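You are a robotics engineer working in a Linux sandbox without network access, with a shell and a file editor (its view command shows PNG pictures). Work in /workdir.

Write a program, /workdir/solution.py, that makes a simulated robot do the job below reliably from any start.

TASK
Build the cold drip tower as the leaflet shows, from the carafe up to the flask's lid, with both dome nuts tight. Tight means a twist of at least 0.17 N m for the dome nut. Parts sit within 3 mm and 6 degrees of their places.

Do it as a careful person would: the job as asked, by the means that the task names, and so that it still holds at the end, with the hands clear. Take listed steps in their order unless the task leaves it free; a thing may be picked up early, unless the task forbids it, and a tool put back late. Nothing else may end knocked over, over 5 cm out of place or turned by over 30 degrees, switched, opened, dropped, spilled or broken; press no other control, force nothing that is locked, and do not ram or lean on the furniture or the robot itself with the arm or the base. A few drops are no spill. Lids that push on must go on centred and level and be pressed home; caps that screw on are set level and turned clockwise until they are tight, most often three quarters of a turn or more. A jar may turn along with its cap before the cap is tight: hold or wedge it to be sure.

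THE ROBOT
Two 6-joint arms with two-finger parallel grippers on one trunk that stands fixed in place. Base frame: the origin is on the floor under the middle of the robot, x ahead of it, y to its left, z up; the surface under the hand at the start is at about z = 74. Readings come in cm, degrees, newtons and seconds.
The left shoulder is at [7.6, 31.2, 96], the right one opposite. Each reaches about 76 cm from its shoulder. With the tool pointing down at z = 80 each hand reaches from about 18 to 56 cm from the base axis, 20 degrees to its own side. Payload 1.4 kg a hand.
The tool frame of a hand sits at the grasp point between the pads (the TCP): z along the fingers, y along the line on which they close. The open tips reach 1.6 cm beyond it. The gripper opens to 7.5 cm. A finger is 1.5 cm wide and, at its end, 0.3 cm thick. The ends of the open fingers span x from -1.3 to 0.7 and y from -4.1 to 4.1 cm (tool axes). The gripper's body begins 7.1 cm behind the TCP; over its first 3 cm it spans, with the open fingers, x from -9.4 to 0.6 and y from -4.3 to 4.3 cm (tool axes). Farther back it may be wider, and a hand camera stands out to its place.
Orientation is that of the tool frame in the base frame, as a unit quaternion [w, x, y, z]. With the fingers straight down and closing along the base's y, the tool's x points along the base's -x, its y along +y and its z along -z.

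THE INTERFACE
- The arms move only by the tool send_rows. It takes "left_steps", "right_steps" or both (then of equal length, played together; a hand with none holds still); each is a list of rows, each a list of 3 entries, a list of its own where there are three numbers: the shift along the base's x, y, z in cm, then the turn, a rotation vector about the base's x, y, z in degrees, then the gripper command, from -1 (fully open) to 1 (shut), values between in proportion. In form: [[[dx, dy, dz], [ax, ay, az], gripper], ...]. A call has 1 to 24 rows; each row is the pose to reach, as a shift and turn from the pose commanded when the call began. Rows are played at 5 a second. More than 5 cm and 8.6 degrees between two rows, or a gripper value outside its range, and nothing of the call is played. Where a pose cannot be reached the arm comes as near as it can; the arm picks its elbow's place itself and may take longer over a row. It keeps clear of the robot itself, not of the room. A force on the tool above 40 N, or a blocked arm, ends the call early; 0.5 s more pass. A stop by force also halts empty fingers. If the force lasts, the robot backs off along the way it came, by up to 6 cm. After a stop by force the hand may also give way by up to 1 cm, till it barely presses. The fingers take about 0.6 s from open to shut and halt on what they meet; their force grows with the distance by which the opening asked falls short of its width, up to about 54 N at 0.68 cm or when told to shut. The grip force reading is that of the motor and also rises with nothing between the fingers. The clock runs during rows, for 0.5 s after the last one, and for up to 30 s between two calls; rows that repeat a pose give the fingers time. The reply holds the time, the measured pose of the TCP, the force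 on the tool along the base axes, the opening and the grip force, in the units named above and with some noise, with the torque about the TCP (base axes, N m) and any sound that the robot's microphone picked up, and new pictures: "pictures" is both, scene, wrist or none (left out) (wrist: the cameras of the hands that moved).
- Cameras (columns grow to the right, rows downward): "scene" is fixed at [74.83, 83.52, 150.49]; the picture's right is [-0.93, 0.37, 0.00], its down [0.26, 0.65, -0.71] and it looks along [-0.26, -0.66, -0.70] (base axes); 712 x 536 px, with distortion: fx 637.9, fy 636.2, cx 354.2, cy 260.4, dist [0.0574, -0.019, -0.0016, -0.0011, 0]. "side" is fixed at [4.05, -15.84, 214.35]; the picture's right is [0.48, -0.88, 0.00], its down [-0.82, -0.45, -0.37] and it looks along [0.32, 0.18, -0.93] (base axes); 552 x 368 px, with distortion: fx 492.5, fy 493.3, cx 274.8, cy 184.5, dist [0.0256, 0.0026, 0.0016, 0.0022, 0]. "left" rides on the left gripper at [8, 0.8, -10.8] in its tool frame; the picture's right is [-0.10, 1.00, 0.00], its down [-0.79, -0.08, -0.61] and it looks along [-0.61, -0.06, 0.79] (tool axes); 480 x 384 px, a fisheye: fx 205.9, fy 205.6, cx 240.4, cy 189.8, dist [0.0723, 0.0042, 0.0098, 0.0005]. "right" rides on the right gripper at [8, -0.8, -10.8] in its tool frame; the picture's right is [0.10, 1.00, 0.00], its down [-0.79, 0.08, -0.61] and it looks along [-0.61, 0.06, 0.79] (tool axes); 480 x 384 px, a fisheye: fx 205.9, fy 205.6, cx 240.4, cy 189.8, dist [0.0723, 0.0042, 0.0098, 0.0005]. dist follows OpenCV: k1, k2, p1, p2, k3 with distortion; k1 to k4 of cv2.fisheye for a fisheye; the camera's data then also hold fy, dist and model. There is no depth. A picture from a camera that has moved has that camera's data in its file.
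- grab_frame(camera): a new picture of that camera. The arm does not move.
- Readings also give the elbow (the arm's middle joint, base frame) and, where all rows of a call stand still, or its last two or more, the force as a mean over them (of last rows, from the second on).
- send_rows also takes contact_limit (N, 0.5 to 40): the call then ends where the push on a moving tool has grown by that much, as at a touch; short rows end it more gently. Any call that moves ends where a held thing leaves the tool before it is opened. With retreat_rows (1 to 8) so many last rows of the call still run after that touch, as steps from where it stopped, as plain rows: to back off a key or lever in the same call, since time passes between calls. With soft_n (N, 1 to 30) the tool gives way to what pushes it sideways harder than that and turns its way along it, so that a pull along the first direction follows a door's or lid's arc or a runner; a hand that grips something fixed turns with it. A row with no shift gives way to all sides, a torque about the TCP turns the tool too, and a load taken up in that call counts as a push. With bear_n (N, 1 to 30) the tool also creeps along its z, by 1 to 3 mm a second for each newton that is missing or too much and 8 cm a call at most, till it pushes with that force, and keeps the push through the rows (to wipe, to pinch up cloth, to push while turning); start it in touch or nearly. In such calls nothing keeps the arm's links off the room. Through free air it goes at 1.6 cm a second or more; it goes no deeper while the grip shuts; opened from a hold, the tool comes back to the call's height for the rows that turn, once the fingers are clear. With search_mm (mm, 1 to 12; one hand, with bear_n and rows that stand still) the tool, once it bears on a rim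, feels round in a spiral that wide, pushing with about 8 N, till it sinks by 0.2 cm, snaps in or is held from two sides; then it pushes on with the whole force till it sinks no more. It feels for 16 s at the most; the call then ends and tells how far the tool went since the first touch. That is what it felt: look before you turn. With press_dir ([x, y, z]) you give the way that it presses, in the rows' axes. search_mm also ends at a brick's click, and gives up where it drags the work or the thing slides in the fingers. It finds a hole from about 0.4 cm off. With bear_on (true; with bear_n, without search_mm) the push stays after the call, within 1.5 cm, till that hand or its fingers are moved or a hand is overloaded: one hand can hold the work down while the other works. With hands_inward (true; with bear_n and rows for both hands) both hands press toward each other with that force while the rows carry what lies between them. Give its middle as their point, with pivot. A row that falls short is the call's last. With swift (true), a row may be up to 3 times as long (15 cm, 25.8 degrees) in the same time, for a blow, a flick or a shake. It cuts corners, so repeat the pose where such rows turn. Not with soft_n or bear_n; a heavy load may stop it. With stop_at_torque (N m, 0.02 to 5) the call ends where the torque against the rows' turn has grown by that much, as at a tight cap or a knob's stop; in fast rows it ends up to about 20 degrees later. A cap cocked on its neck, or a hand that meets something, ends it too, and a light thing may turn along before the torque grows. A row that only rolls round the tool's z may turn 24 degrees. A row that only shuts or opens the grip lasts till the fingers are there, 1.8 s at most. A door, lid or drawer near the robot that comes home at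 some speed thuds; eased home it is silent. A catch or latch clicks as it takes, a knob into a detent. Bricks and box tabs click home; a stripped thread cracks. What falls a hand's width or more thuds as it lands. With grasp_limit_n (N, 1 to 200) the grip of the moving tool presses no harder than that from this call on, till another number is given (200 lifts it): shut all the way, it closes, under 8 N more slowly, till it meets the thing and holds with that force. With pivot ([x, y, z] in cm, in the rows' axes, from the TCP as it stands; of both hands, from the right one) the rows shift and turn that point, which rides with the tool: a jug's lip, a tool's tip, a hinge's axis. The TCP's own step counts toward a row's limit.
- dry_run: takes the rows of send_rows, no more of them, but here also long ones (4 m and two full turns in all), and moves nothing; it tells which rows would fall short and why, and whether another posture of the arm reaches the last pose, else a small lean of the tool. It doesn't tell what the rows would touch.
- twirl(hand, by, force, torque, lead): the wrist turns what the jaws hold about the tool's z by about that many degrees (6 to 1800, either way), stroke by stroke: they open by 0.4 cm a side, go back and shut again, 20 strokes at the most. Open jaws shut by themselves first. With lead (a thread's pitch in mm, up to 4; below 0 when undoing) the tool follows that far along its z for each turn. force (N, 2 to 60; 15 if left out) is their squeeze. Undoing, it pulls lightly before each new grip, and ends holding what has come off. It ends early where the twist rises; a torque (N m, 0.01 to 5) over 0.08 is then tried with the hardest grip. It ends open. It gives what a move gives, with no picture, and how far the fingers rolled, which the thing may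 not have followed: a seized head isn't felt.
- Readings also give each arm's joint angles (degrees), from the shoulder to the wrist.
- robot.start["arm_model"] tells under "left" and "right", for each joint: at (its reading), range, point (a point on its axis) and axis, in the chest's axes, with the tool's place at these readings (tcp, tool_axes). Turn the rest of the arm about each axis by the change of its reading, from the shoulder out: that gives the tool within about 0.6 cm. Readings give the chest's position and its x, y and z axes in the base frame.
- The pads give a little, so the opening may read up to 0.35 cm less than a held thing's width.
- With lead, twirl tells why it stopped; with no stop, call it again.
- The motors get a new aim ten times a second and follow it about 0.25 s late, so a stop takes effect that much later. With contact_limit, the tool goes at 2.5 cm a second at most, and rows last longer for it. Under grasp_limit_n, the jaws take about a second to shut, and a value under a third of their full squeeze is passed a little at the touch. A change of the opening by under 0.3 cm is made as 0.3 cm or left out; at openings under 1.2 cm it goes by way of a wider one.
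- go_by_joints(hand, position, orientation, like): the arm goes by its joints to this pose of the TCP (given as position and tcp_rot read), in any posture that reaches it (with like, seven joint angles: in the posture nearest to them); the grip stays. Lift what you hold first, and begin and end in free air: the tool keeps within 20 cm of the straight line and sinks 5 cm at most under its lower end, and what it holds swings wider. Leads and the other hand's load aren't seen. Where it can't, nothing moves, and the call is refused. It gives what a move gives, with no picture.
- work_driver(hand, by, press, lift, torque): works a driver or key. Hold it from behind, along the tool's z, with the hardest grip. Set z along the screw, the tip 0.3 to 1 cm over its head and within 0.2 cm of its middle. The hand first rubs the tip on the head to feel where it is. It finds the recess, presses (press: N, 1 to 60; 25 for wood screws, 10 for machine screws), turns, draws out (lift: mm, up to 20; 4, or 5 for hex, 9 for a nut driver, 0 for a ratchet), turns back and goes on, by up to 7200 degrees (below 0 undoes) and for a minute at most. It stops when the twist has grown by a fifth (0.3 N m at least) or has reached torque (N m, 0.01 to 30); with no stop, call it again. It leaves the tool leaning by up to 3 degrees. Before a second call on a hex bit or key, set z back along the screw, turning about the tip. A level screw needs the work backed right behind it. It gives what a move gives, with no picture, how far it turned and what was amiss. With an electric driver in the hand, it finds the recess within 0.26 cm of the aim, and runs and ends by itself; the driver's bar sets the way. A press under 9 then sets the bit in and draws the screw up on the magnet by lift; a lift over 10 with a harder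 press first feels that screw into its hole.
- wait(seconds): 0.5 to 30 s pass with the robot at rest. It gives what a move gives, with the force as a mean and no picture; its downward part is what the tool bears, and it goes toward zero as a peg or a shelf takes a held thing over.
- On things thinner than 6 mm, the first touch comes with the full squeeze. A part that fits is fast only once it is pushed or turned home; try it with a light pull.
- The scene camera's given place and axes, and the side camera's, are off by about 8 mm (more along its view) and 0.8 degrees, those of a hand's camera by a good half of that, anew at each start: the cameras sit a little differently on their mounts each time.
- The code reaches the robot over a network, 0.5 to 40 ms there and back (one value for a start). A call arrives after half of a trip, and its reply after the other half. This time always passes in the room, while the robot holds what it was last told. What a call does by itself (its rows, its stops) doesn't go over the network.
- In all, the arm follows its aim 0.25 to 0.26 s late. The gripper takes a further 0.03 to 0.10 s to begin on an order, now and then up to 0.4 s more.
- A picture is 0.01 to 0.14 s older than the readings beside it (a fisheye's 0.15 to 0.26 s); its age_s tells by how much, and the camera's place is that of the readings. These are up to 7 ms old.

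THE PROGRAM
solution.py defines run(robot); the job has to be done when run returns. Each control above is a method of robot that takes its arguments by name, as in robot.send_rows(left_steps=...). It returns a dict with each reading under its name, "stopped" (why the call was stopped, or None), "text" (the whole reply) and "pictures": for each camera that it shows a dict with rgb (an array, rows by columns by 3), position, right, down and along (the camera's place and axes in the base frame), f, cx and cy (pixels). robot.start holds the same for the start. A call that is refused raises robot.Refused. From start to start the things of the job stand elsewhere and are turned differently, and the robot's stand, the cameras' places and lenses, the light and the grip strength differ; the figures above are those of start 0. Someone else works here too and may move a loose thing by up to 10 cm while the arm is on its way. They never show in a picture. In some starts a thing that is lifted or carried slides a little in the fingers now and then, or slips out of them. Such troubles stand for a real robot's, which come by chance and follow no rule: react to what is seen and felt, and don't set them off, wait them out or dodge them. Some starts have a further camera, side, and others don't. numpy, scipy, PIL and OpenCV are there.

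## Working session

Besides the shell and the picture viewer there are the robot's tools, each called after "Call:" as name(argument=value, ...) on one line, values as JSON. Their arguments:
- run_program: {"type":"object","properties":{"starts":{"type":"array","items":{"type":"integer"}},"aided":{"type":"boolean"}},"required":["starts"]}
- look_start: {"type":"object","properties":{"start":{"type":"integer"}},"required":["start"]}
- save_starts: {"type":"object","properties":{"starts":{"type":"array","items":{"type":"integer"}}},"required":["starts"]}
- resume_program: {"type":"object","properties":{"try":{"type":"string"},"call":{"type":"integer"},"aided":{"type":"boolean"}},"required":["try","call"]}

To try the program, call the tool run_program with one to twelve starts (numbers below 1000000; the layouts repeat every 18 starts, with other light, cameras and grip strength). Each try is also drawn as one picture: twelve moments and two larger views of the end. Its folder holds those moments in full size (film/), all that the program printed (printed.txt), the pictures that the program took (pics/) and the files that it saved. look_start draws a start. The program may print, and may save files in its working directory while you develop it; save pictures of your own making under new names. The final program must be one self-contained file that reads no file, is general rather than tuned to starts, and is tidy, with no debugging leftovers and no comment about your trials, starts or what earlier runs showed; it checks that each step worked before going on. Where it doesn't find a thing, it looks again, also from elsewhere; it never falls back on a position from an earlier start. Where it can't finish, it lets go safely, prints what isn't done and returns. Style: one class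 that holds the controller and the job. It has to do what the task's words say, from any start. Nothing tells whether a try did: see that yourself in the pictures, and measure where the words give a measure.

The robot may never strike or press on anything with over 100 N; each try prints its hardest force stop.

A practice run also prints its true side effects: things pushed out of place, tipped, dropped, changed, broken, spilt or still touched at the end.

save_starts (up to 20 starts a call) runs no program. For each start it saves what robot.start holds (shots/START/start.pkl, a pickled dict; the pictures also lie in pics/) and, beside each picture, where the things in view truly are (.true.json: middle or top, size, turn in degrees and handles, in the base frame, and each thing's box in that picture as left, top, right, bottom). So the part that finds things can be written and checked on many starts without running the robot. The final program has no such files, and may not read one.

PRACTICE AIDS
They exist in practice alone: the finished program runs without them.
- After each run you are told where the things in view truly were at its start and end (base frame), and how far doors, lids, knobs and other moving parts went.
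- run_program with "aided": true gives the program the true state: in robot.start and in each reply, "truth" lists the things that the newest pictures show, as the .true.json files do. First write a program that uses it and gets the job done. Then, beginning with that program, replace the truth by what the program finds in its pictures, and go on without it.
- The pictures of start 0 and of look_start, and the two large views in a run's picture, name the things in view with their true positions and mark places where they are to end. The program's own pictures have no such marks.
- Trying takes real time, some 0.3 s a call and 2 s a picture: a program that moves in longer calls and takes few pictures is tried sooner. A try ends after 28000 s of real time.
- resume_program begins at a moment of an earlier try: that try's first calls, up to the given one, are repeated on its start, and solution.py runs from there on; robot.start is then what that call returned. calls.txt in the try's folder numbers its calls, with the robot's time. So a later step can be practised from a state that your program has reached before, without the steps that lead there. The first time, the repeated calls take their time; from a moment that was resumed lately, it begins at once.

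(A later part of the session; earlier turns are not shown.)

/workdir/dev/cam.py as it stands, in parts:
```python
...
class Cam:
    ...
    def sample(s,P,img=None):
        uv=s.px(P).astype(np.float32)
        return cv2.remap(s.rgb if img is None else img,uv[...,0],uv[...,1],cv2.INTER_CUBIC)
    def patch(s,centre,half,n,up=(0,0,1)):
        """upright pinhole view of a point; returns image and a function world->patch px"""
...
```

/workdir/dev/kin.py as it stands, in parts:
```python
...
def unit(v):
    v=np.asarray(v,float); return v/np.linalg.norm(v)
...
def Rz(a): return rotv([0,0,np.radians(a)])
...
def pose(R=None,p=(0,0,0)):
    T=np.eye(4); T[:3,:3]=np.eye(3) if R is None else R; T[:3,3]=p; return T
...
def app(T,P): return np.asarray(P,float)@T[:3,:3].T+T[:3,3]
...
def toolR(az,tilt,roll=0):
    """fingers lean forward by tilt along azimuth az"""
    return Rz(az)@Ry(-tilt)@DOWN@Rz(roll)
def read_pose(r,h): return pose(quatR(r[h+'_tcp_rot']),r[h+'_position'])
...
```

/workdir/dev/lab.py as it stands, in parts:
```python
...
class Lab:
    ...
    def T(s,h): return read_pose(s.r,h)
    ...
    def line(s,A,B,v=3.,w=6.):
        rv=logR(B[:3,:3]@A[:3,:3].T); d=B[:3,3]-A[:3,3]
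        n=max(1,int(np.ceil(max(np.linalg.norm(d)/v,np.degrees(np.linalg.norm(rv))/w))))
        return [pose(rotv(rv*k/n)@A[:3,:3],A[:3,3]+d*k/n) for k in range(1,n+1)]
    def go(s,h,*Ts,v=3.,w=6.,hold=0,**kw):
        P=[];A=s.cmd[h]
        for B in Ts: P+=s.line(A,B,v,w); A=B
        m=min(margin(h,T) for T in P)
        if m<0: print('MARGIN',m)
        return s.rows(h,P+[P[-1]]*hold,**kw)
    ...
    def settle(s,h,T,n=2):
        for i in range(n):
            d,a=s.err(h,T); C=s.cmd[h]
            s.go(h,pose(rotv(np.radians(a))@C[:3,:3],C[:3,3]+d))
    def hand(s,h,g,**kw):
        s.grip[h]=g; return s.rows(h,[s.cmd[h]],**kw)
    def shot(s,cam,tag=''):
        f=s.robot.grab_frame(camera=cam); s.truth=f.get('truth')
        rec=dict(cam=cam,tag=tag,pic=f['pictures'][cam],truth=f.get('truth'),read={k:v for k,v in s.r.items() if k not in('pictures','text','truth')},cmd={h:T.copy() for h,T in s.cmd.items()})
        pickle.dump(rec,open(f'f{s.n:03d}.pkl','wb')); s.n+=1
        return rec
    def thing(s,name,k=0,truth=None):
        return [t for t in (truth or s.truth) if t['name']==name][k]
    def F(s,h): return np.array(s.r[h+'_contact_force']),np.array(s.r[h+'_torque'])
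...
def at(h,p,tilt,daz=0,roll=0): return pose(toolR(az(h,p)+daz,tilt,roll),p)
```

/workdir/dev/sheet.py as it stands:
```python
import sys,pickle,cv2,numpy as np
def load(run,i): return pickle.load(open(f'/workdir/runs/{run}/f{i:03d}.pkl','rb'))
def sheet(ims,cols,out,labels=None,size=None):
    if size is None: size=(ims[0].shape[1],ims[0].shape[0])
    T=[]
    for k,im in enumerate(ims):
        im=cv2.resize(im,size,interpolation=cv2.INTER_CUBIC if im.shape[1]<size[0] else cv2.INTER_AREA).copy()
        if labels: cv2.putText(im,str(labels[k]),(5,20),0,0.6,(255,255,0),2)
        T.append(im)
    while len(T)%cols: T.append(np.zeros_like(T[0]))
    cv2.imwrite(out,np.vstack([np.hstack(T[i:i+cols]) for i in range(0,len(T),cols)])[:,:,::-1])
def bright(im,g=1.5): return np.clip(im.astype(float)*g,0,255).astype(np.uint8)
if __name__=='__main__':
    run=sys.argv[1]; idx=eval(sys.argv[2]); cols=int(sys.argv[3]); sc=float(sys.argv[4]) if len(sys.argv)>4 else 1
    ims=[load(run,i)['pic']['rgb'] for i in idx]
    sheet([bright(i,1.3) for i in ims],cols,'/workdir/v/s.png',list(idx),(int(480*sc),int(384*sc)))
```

Call:
run_program(starts=[0], aided=true)

```text
start 0: the program ran to its end; ended at 34 s after 46 calls; force stops 1, the hardest at 40 N; side effects: none; picture: runs/004_start0/film.png
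truly, at the start (base frame, cm): drip tower base middle [52.6, 10.1, 87.8], turned -18.0 degrees; small carafe middle [56.6, 52.0, 78.7], turned -83.0 degrees; drip collar middle [48.2, 51.8, 75.5], turned 81.0 degrees; tower shelf middle [60.3, -12.4, 76.1], turned 69.0 degrees; tower shelf middle [49.7, -18.9, 76.2], turned -89.0 degrees; spacer tube middle [42.2, -9.0, 79.6], turned -89.0 degrees; spacer tube middle [42.7, -29.0, 79.6], turned -89.0 degrees; grounds beaker middle [57.6, 43.6, 78.0], turned -83.0 degrees; stem filter middle [48.2, 42.4, 76.7], turned -83.0 degrees; spreader dish middle [49.2, 34.0, 75.2], turned -83.0 degrees; drip valve middle [41.0, -19.1, 76.4], turned -89.0 degrees; flask seal middle [38.2, 45.8, 75.5], turned -83.0 degrees; water flask middle [58.6, 35.1, 79.1], turned -83.0 degrees; flask lid middle [39.3, 36.8, 75.9], turned -83.0 degrees; dome nut middle [36.6, -11.7, 75.6], turned 91.0 degrees; dome nut middle [37.0, -26.7, 75.6], turned 91.0 degrees
truly, at the end (base frame, cm): drip tower base middle [52.0, 10.0, 87.8], turned -17.0 degrees; small carafe middle [56.6, 52.0, 78.7], turned -83.0 degrees; drip collar middle [48.2, 51.8, 75.5], turned 81.0 degrees; tower shelf middle [60.3, -12.4, 76.1], turned 69.0 degrees; tower shelf middle [49.7, -18.9, 76.2], turned -89.0 degrees; spacer tube middle [42.2, -9.0, 79.6], turned -89.0 degrees; spacer tube middle [42.7, -29.0, 79.6], turned -89.0 degrees; grounds beaker middle [57.6, 43.6, 78.0], turned -83.0 degrees; stem filter middle [48.2, 42.4, 76.7], turned -83.0 degrees; spreader dish middle [49.2, 34.0, 75.2], turned -83.0 degrees; drip valve middle [41.0, -19.1, 76.4], turned -89.0 degrees; flask seal middle [38.2, 45.8, 75.5], turned -83.0 degrees; water flask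 middle [58.6, 35.1, 79.1], turned -83.0 degrees; flask lid middle [39.3, 36.8, 75.9], turned -83.0 degrees; dome nut middle [36.6, -11.7, 75.6], turned 91.0 degrees; dome nut middle [37.0, -26.7, 75.6], turned 91.0 degrees
open [46.19 12.07 82.41] cmd [45.89 12.29 80.96] [-13.14, 4.97, 7.32] [-0.52, -1.46, 0.08] 7.51 [53.6, 9.7, 88.4] -17.0 4 [73.9, 103.0]
shut [46.04 11.83 82.26] cmd [45.89 12.29 80.96] [-11.57, 2.0, 6.05] [0.13, -1.54, 0.1] 3.81 [53.7, 9.6, 88.4] -17.0 4 [73.9, 102.9]
pull [46.01 11.86 82.21] cmd [45.39 12.29 80.96] [-5.86, -0.02, 3.06] [0.18, -1.37, 0.06] 3.81 [53.6, 9.7, 88.4] -17.0 3 [73.9, 102.8]
pull [45.84 11.99 82.03] cmd [44.89 12.29 80.96] [-2.91, 0.01, 0.4] [0.15, -1.2, -0.02] 3.81 [53.5, 9.8, 88.3] -17.0 3 [73.9, 102.6]
pull [45.63 12.14 81.81] cmd [44.39 12.29 80.96] [-1.2, -0.28, -0.16] [0.13, -1.18, -0.06] 3.81 [53.3, 9.9, 88.2] -18.0 2 [74.0, 102.4]
pull [45.09 12.41 81.45] cmd [43.89 12.29 80.96] [0.01, -0.14, -0.08] [0.11, -1.2, 0.0] 3.81 [53.0, 10.0, 88.0] -18.0 1 [74.0, 101.9]
lift [44.52 12.71 81.32] cmd [43.89 12.29 81.66] [1.16, -0.68, -2.0] [0.25, -1.08, -0.05] 3.81 [52.8, 10.2, 87.8] -18.0 0 [74.0, 101.7]
lift [44.27 12.92 81.4 ] cmd [43.89 12.29 82.36] [1.92, -0.78, -4.22] [0.21, -0.87, -0.09] 3.81 [52.7, 10.2, 87.9] -19.0 0 [74.0, 101.7]
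lift [44.05 13.04 81.66] cmd [43.89 12.29 83.06] [3.15, -0.98, -5.46] [0.24, -0.71, -0.1] 3.81 [52.6, 10.3, 88.0] -19.0 1 [74.0, 102.0]
lift [43.55 13.24 82.  ] cmd [43.89 12.29 83.76] [3.46, -1.0, -6.14] [0.22, -0.56, -0.1] 3.81 [52.3, 10.4, 88.1] -19.0 2 [74.0, 102.3]
down [43.38 13.07 81.25] cmd [43.89 12.29 80.96] [-12.72, 3.63, 9.01] [0.11, -1.39, 0.05] 3.81 [51.9, 10.3, 87.8] -18.0 0 [74.0, 101.6]
STOP stopped in row 5 (left hand): the force on the tool passed its limit at 40 N (the readings are from after the stop); the commanded pose is now the measured one
drag [43.22 12.62 81.29] cmd [43.22 12.62 81.3 ] [-0.92, 0.39, 0.32] [-0.04, -0.13, 0.0] 3.81 [52.0, 10.0, 87.8] -17.0 0 [74.0, 101.6]
open [43.22 12.61 81.29] cmd [43.22 12.62 81.3 ] [-0.23, 0.36, 0.07] [0.0, 0.01, 0.01] 7.51 [52.0, 10.0, 87.8] -17.0 0 [74.0, 101.6]
away [38.33 15.15 87.26] cmd [38.3  15.3  87.01] [1.6, -1.04, -0.28] [-0.01, -0.03, 0.04] 7.51 [52.0, 10.0, 87.8] -17.0 0 [74.0, 101.6]
```

```bash
cd /workdir; python3 -c "
import sys; sys.path.insert(0,'dev')
from sheet import *
R='004_start0'
ims=[bright(load(R,i)['pic']['rgb'],1.8) for i in [0,1,2,3]]
ims[2]=ims[2][80:400,180:580]; ims[3]=ims[3][80:400,180:580]
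sheet(ims,2,'v/s.png',None,(640,512))
"
```

```text
(no output)
```

View /workdir/v/s.png

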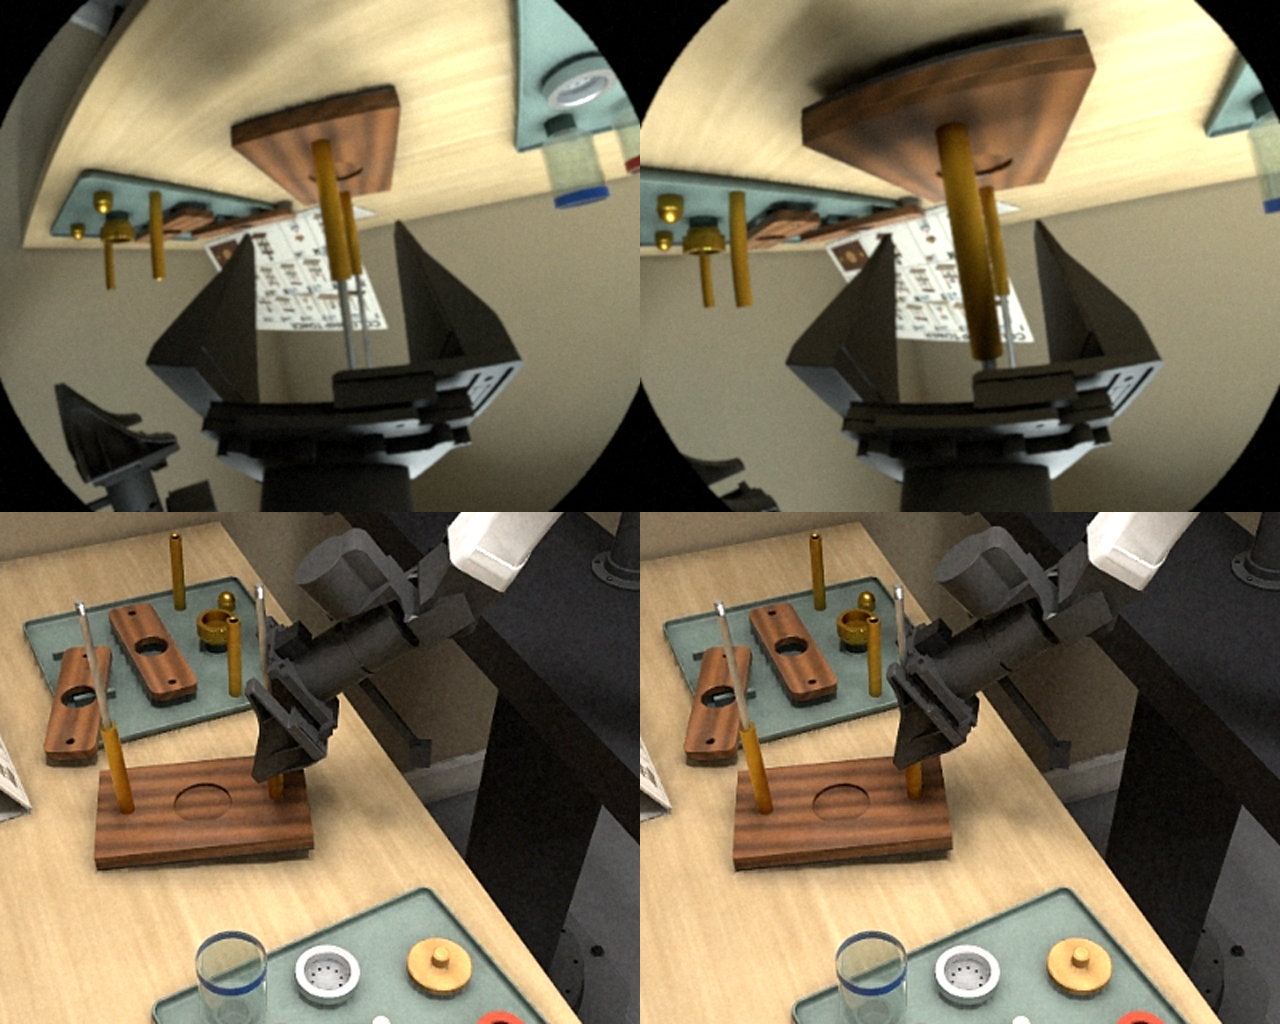

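```bash
cd /workdir; cat > solution.py <<'EOF'
import sys; sys.path.insert(0,'/workdir/dev')
from lab import *
def run(robot):
    L=Lab(robot); T0=robot.start['truth']
    def trial(h,name,k,tilt,zc,depth,lim=20):
        t=L.thing(name,k,T0); c=np.array(t['centre']); c[2]=zc
        G=at(h,c,tilt); G[:3,3]-=depth*G[:3,2]
        up=lambda T,d: pose(T[:3,:3],T[:3,3]+[0,0,d])
        hi=L.cmd[h].copy(); hi[2,3]=max(hi[2,3],90)
        L.go(h,hi,up(G,90-G[2,3]),up(G,t['foot_top_z'][1]+2.5-G[2,3]),hold=2); L.shot(h,name+' pre')
        L.go(h,G,v=1.,hold=1); L.settle(h,G,1); L.shot(h,name+' open')
        L.hand(h,1,grasp_limit_n=lim); gap=L.r[h+'_finger_gap']
        L.go(h,up(L.cmd[h],12),v=2,hold=2); L.shot(h,name+' held')
        tt=min([u for u in L.truth if u['name']==name],key=lambda u:np.linalg.norm(u['centre']-L.T(h)[:3,3]))
        print(L.n-1,name,'gap',gap,L.r[h+'_finger_gap'],L.r[h+'_gripper_force'],'true-read',np.array(tt['centre'])-(app(L.T(h),[0,0,depth])+[0,0,t['centre'][2]-zc]),'tilt',tt['tilt'])
        L.go(h,up(L.cmd[h],-11),v=2,hold=1); L.settle(h,G,1); L.hand(h,-1)
        L.go(h,up(L.cmd[h],8),v=2)
    for a in [('flask lid',0,40,77.0,0.6),('flask seal',0,40,76.0,0.9),('spreader dish',0,38,75.8,1.0),('stem filter',0,40,78.3,0.3),('drip collar',0,38,76.0,0.9),
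              ('water flask',0,45,81.5,0.3),('grounds beaker',0,45,79.5,0.3),('small carafe',0,45,79,0.3)]: trial('left',*a)
    for a in [('dome nut',0,30,75.6,1.0),('drip valve',0,40,77.3,0.5),('spacer tube',0,45,83,0.3)]: trial('right',*a)
EOF
```

```text
(no output)
```

Call:
run_program(starts=[6], aided=true)

```text
start 6: the program ran to its end; ended at 170 s after 132 calls; force stops 0; side effects: none; picture: runs/005_start6/film.png
truly, at the start (base frame, cm): drip tower base middle [50.1, 11.4, 87.8], turned -142.0 degrees; small carafe middle [57.6, 49.7, 78.7], turned -88.0 degrees; drip collar middle [48.1, 49.3, 75.5], turned -88.0 degrees; tower shelf middle [64.1, -21.1, 76.1], turned -98.0 degrees; tower shelf middle [52.2, -18.9, 76.2], turned -98.0 degrees; spacer tube middle [46.4, -8.0, 79.6], turned -98.0 degrees; spacer tube middle [43.6, -27.8, 79.6], turned -98.0 degrees; grounds beaker middle [57.9, 41.2, 78.0], turned -88.0 degrees; stem filter middle [46.8, 41.0, 76.7], turned 152.0 degrees; spreader dish middle [48.8, 32.3, 75.2], turned -88.0 degrees; drip valve middle [43.5, -17.7, 76.4], turned -98.0 degrees; flask seal middle [38.8, 44.9, 75.5], turned -88.0 degrees; water flask middle [58.3, 32.7, 79.1], turned -88.0 degrees; flask lid middle [39.1, 35.9, 75.9], turned -88.0 degrees; dome nut middle [40.4, -9.7, 75.6], turned 82.0 degrees; dome nut middle [38.3, -24.5, 75.6], turned 82.0 degrees
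truly, at the end (base frame, cm): drip tower base middle [50.1, 11.4, 87.8], turned -142.0 degrees; small carafe middle [57.4, 49.8, 78.7], turned -88.0 degrees; drip collar middle [47.9, 49.6, 75.5], turned -87.0 degrees; tower shelf middle [64.0, -21.1, 76.1], turned -98.0 degrees; tower shelf middle [52.1, -18.9, 76.2], turned -98.0 degrees; spacer tube middle [46.4, -8.0, 79.6], turned -101.0 degrees; spacer tube middle [43.6, -27.8, 79.6], turned -98.0 degrees; grounds beaker middle [58.0, 41.3, 78.0], turned -89.0 degrees; stem filter middle [46.7, 41.2, 76.7], turned 152.0 degrees; spreader dish middle [48.8, 32.3, 75.2], turned -88.0 degrees; drip valve middle [43.7, -17.5, 76.4], turned -97.0 degrees; flask seal middle [38.7, 45.3, 75.5], turned -87.0 degrees; water flask middle [58.4, 32.7, 79.1], turned -89.0 degrees; flask lid middle [39.3, 36.2, 75.9], turned -88.0 degrees; dome nut middle [40.3, -9.5, 75.6], turned 80.0 degrees; dome nut middle [38.3, -24.6, 75.6], turned 82.0 degrees
2 flask lid gap 1.49 1.5 17.8 true-read [0.12 0.19 0.09] tilt 1
5 flask seal gap 3.6 3.32 16.6 true-read [-0.17  0.42  0.11] tilt 1
8 spreader dish gap 5.7 5.7 17.1 true-read [-0.11  0.09  0.08] tilt 1
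11 stem filter gap 1.32 1.32 17.0 true-read [0.05 0.22 0.17] tilt 1
14 drip collar gap 4.92 4.92 17.0 true-read [-0.05  0.25  0.12] tilt 1
17 water flask gap 5.84 5.79 16.9 true-read [0.23 0.1  0.12] tilt 4
20 grounds beaker gap 5.53 5.53 16.8 true-read [0.27 0.07 0.31] tilt 2
23 small carafe gap 5.79 5.79 17.1 true-read [-0.03  0.15  0.06] tilt 2
26 dome nut gap 2.28 2.28 17.3 true-read [0.04 0.24 0.13] tilt 1
29 drip valve gap 5.02 5.02 16.9 true-read [0.04 0.05 0.03] tilt 2
32 spacer tube gap 1.56 1.56 16.3 true-read [0.13 0.01 0.17] tilt 3
```

```bash
cd /workdir
python3 -c "
import sys; sys.path.insert(0,'dev')
from sheet import *; from cam import *
R='005_start6'
ims=[];lab=[]
for i in range(2,33,3):
    f=load(R,i); c=Cam(f['pic']); h=f['cam']; T=read_pose(f['read'],h)
    t=min([u for u in f['truth'] if u['name']==f['tag'][:-5]],key=lambda u:np.linalg.norm(u['centre']-T[:3,3]))
    half=max(t['size'])/2+1.0
    im,to=c.patch(t['centre'],half,480); im=bright(im,1.5)
    for k in range(-6,7):
        x=int(239.5+k*240/half); cv2.line(im,(x,470),(x,480),(0,255,0),1); cv2.line(im,(0,x),(10,x),(0,255,0),1)
    ims.append(im); lab.append(f['tag'])
sheet(ims,4,'v/s.png',lab)
"
```

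```text
(no output)
```

View /workdir/v/s.png

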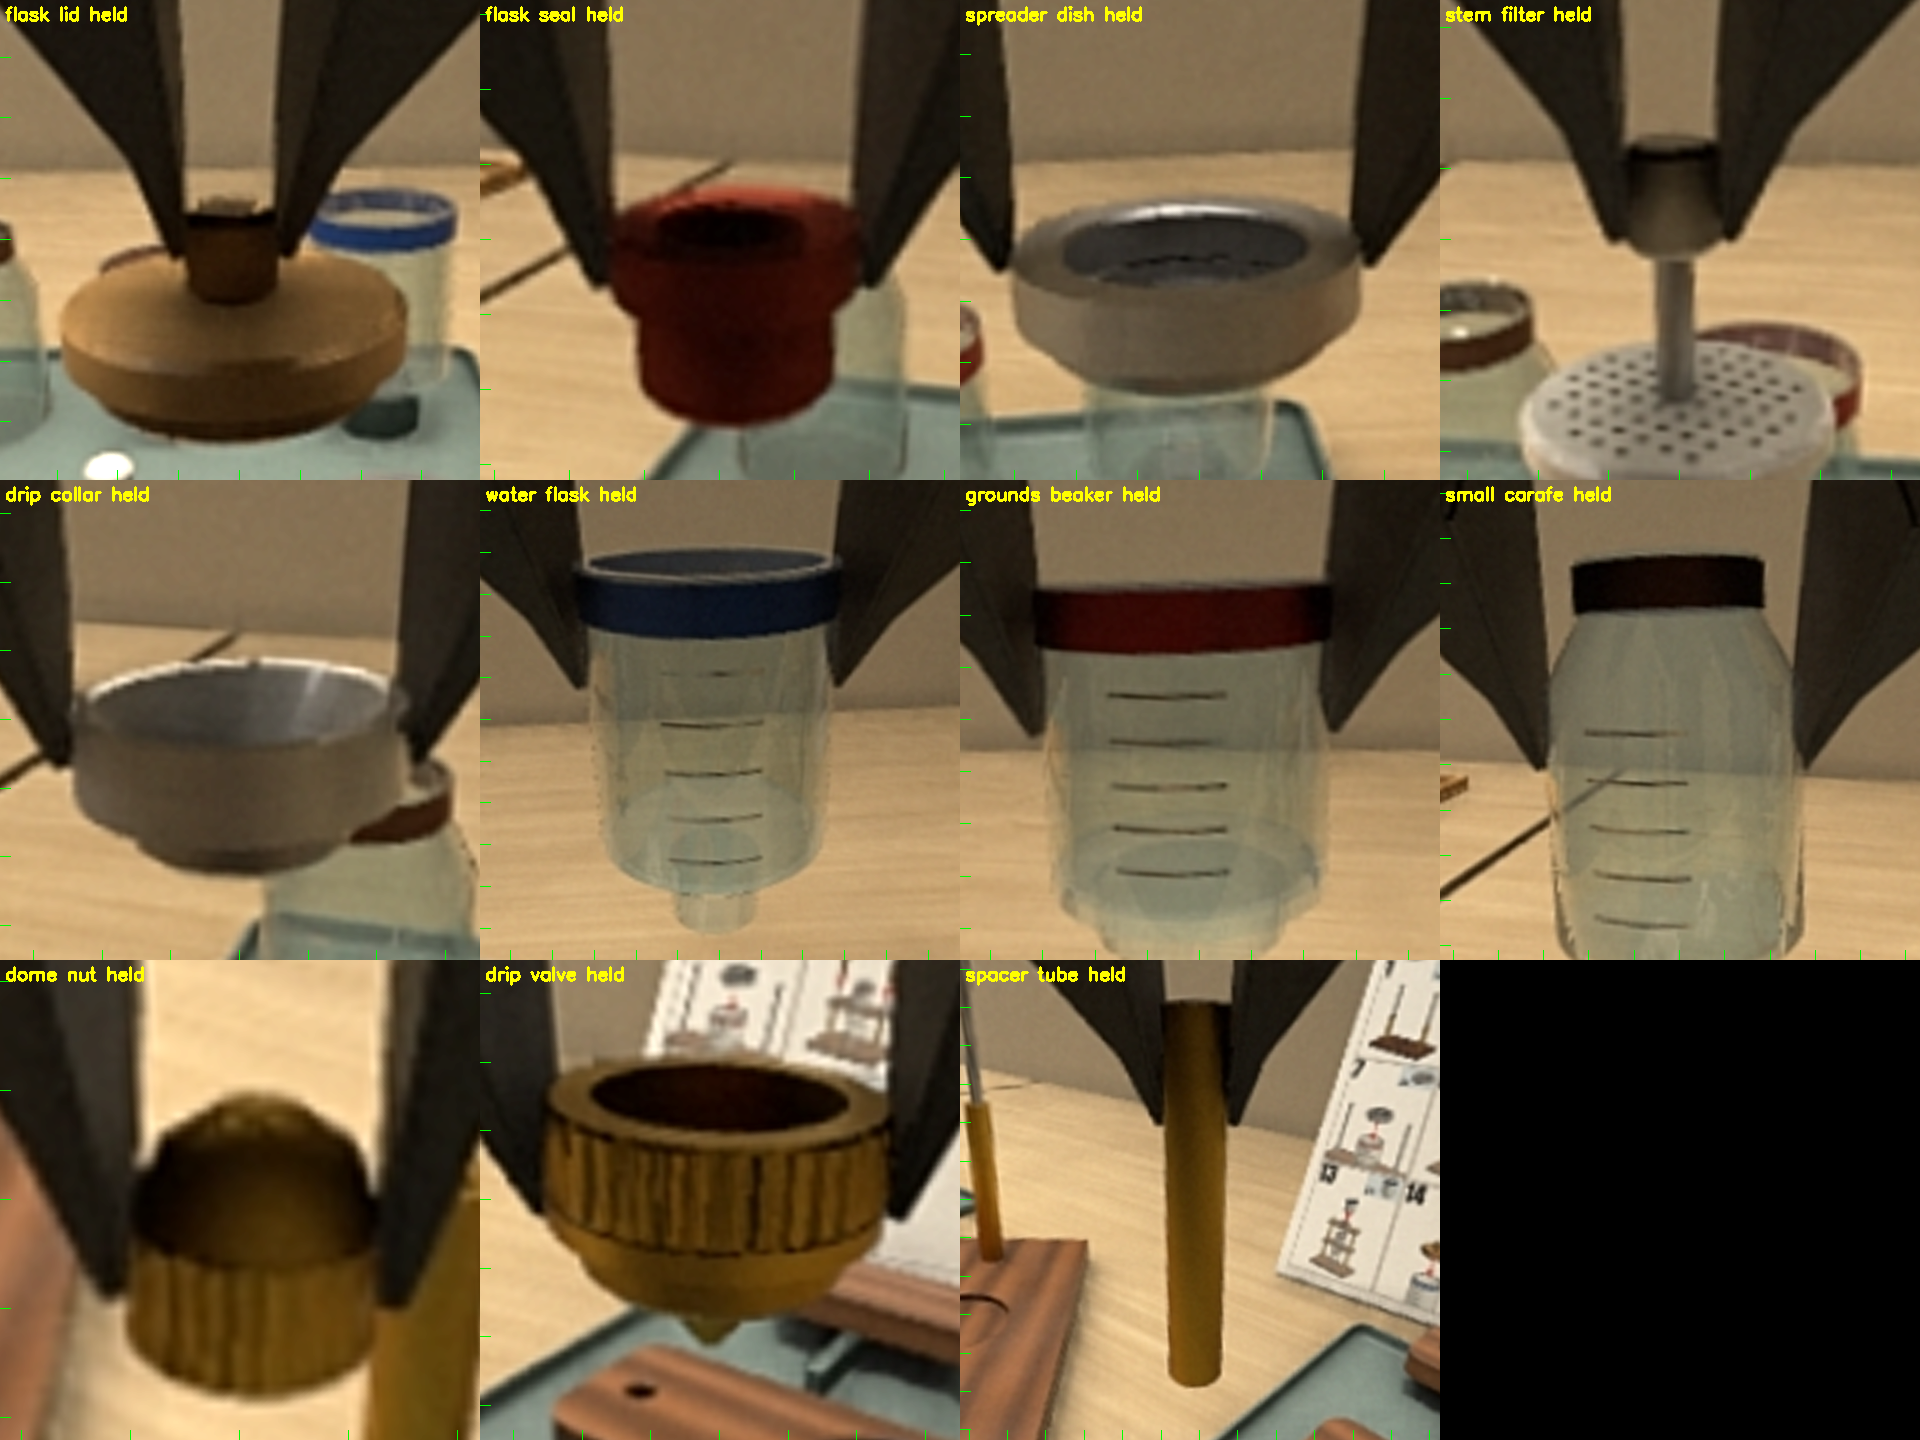

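```bash
cd /workdir; python3 -c "
import sys; sys.path.insert(0,'dev')
from sheet import *
ims=[];lab=[]
for s in range(18):
    d=pickle.load(open(f'shots/{s}/start.pkl','rb'))
    for h in ('left','right'):
        ims.append(d['pictures'][h]['rgb'][40:300,60:420]); lab.append(f'{s}{h[0]}')
sheet(ims,6,'v/s.png',lab,(320,231))
"
```

```text
(no output)
```

View /workdir/v/s.png

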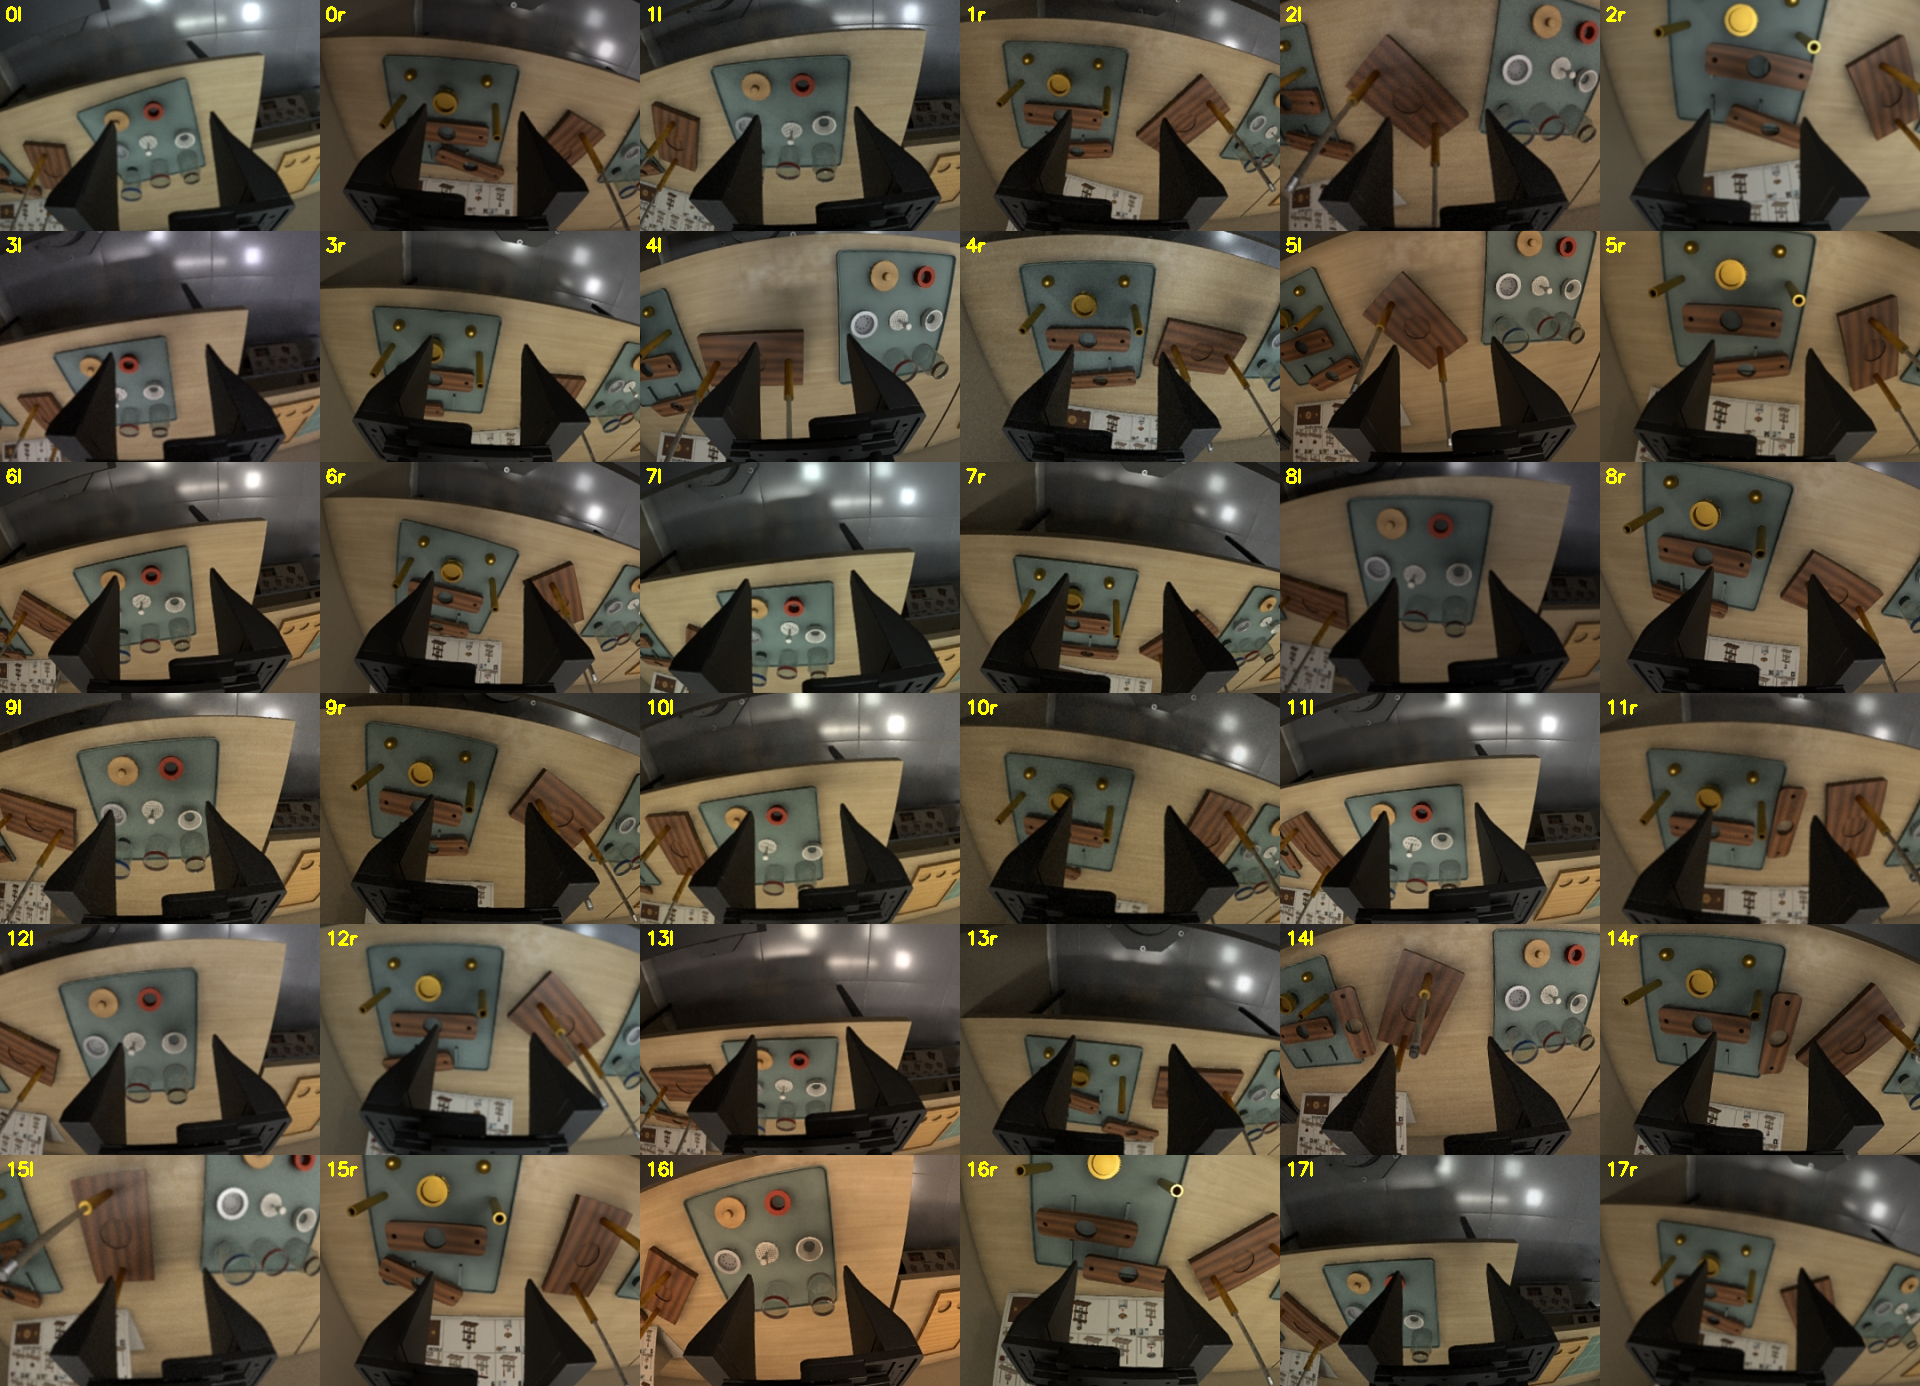

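```bash
cd /workdir; python3 -c "
import sys; sys.path.insert(0,'dev')
from sheet import *; from cam import *
import json
def rect(c,T,hx,hy,res=20,g=1.6):
    gx=np.arange(-hx*res,hx*res+1)/res; gy=np.arange(hy*res,-hy*res-1,-1)/res
    P=np.stack([*np.meshgrid(gx,gy),np.zeros((len(gy),len(gx)))],-1)
    im=bright(c.sample(app(T,P)),g)
    for k in range(-hx,hx+1):
        x=(k+hx)*res; cv2.line(im,(x,0),(x,12 if k%5==0 else 5),(0,255,0),1)
    for k in range(-hy,hy+1):
        y=(hy-k)*res; cv2.line(im,(0,y),(12 if k%5==0 else 5,y),(0,255,0),1)
    return im
ims=[]
d=pickle.load(open('shots/12/start.pkl','rb')); c=Cam(d['pictures']['scene'])
ims.append(rect(c,pose(Rz(-90),[39.3,36.2,74.6]),18,18))
d=pickle.load(open('shots/8/start.pkl','rb')); c=Cam(d['pictures']['scene'])
ims.append(rect(c,pose(Rz(-96),[40.7,-23.4,74.6]),18,18))
f=load('003_start0',17); c=Cam(f['pic'])
ims.append(rect(c,pose(Rz(-89),[49.7,-18.9,76.8]),12,12,30,2.5))
d=pickle.load(open('shots/4/start.pkl','rb')); c=Cam(d['pictures']['scene'])
ims.append(rect(c,pose(Rz(84),[43.0,4.6,76]),12,12,30))
sheet(ims,2,'v/s.png')
"
```

```text
(no output)
```

View /workdir/v/s.png

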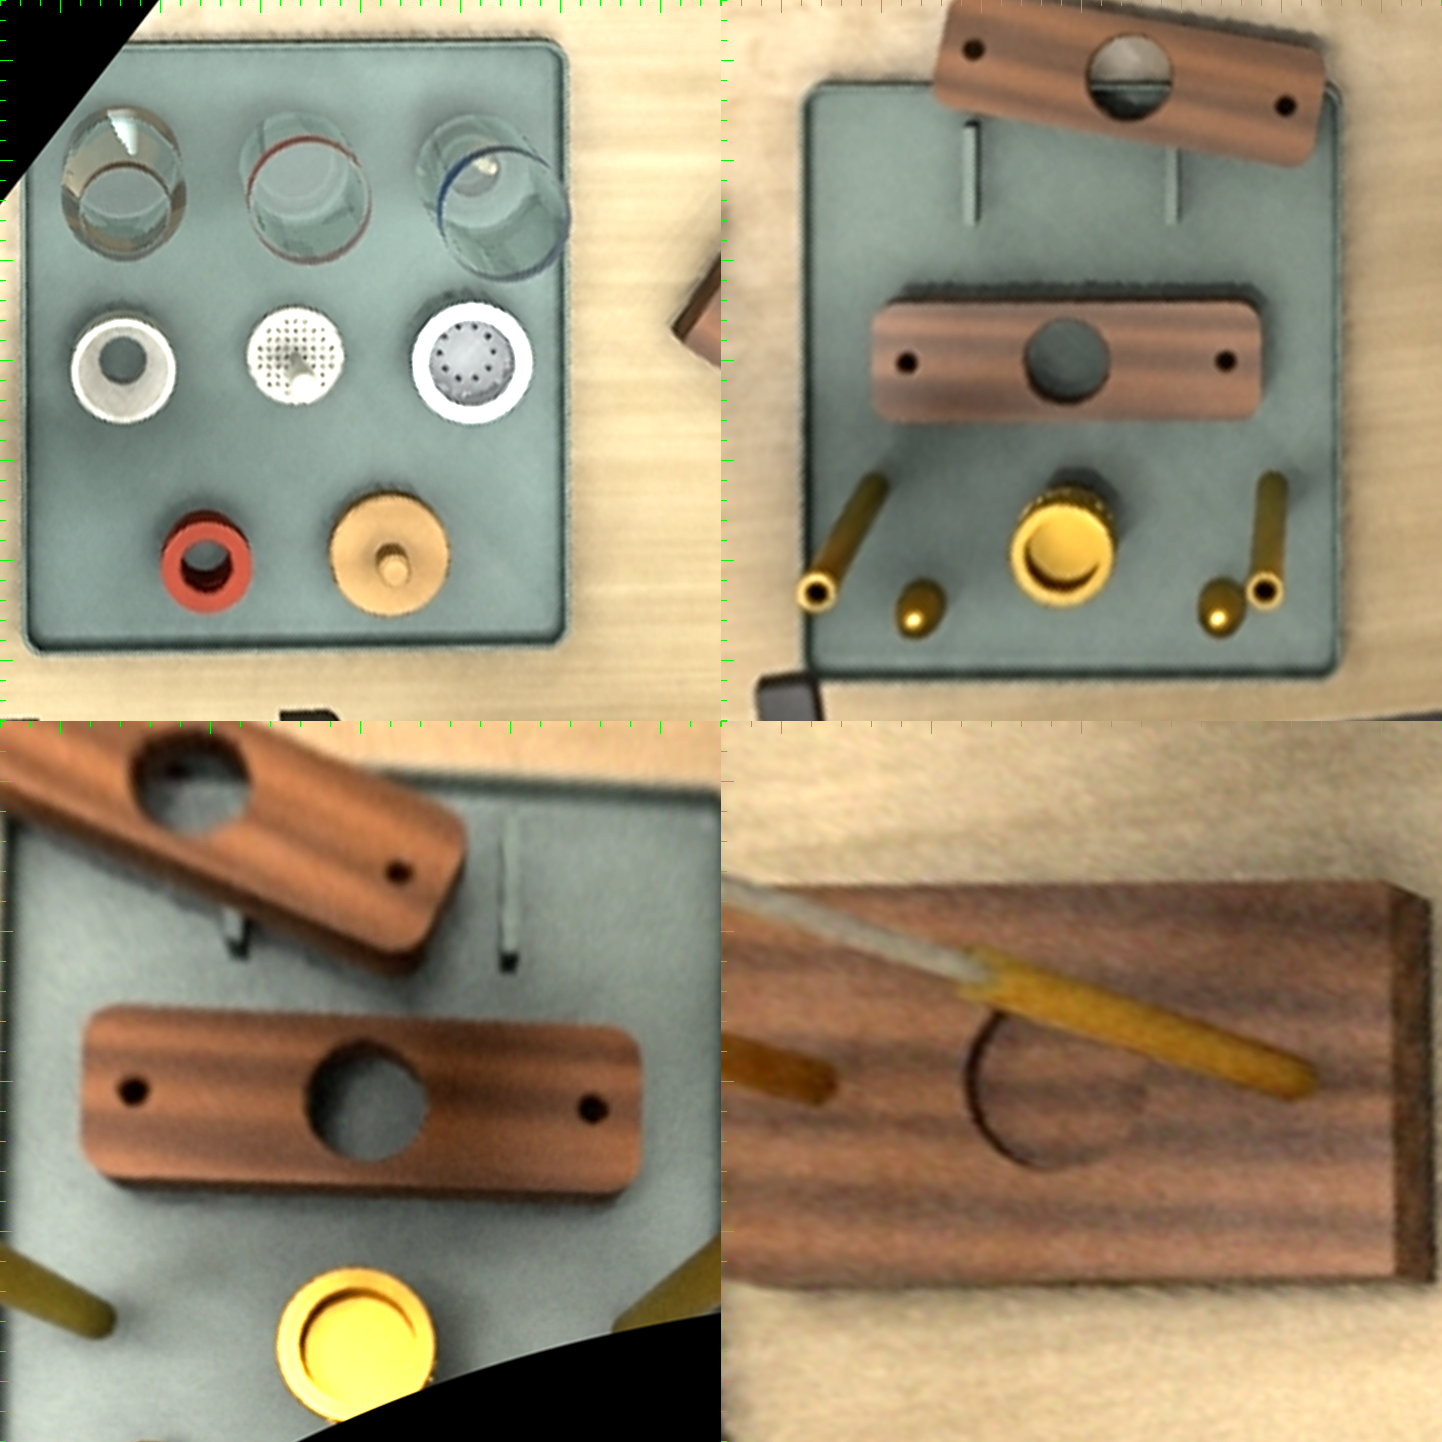

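```bash
cd /workdir; cat > solution.py <<'EOF'
import sys; sys.path.insert(0,'/workdir/dev')
from lab import *
def run(robot):
    L=Lab(robot); T0=robot.start['truth']
    up=lambda T,d: pose(T[:3,:3],T[:3,3]+[0,0,d])
    back=lambda T,d: pose(T[:3,:3],T[:3,3]-d*np.array([*unit(T[:2,2]),0]))
    def rep(h,tag,name='drip tower base',k=0,cam='scene'):
        r=L.r; L.shot(cam); t=L.thing(name,k)
        print(L.n-1,tag,L.T(h)[:3,3],'cmd',L.cmd[h][:3,3],*L.F(h),r[h+'_finger_gap'],r[h+'_gripper_force'],t['centre'],t['yaw'],t['tilt'],t['foot_top_z'])
    # shelf by spreading
    h='right'; t=L.thing('tower shelf',1,T0); c=np.array(t['centre'])
    for tilt in (35,):
        G=pose(toolR(5,tilt),c+[0.5,0,-1.0]); G[:3,3]-=1.6*G[:3,2]
        L.grip[h]=0.8
        L.go(h,up(G,16),up(G,4),hold=2); L.shot(h)
        L.go(h,G,v=1,hold=1); L.settle(h,G,1); rep(h,'in','tower shelf',1,h)
        L.hand(h,-0.3); rep(h,'spread','tower shelf',1,h)
        L.go(h,up(L.cmd[h],4),v=1,hold=2); rep(h,'lift','tower shelf',1,h)
        C=L.cmd[h]; L.go(h,up(C,8),pose(Rz(20)@C[:3,:3],C[:3,3]+[0,0,10]),C,hold=2); rep(h,'shake','tower shelf',1,h)
        L.go(h,up(L.cmd[h],-4),v=1,hold=1); L.hand(h,0.8); L.go(h,up(L.cmd[h],16)); L.grip[h]=-1
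    # base as a wheelbarrow
    def barrow(h,rod,path):
        G=at(h,[*rod,81.5],66)
        P=back(G,6); P2=P.copy(); P2[2,3]=98
        L.go(h,P2,P,hold=1); L.go(h,G,v=1.5,hold=1); L.settle(h,G,1); L.shot(h)
        L.hand(h,1,grasp_limit_n=25); rep(h,'shut')
        G=L.cmd[h]
        L.go(h,up(G,1.5),v=.5,hold=2); rep(h,'lift')
        for p in path:
            L.go(h,at(h,[*p,G[2,3]+1.5],66),v=1,w=3,hold=1); rep(h,'drag')
        L.go(h,up(L.cmd[h],-1.5),v=.5,hold=1); L.hand(h,-1); rep(h,'open')
        L.go(h,back(L.cmd[h],5),up(back(L.cmd[h],5),20))
    def rods():
        b=L.thing('drip tower base'); B=pose(Rz(b['yaw']),b['centre'][:2]+[74]); return app(B,[[-7.8,0,0],[7.8,0,0]])[:,:2]
    A,B=rods()
    barrow('left',A,[(43,14),(41,15.8)])
    A,B=rods(); v=B-A; a0=np.arctan2(v[1],v[0]); piv=A-3.2*unit(v)
    barrow('right',B,[piv+18.8*np.array([np.cos(a),np.sin(a)]) for a in np.linspace(a0,-np.pi/2,6)[1:]])
EOF
```

```text
(no output)
```

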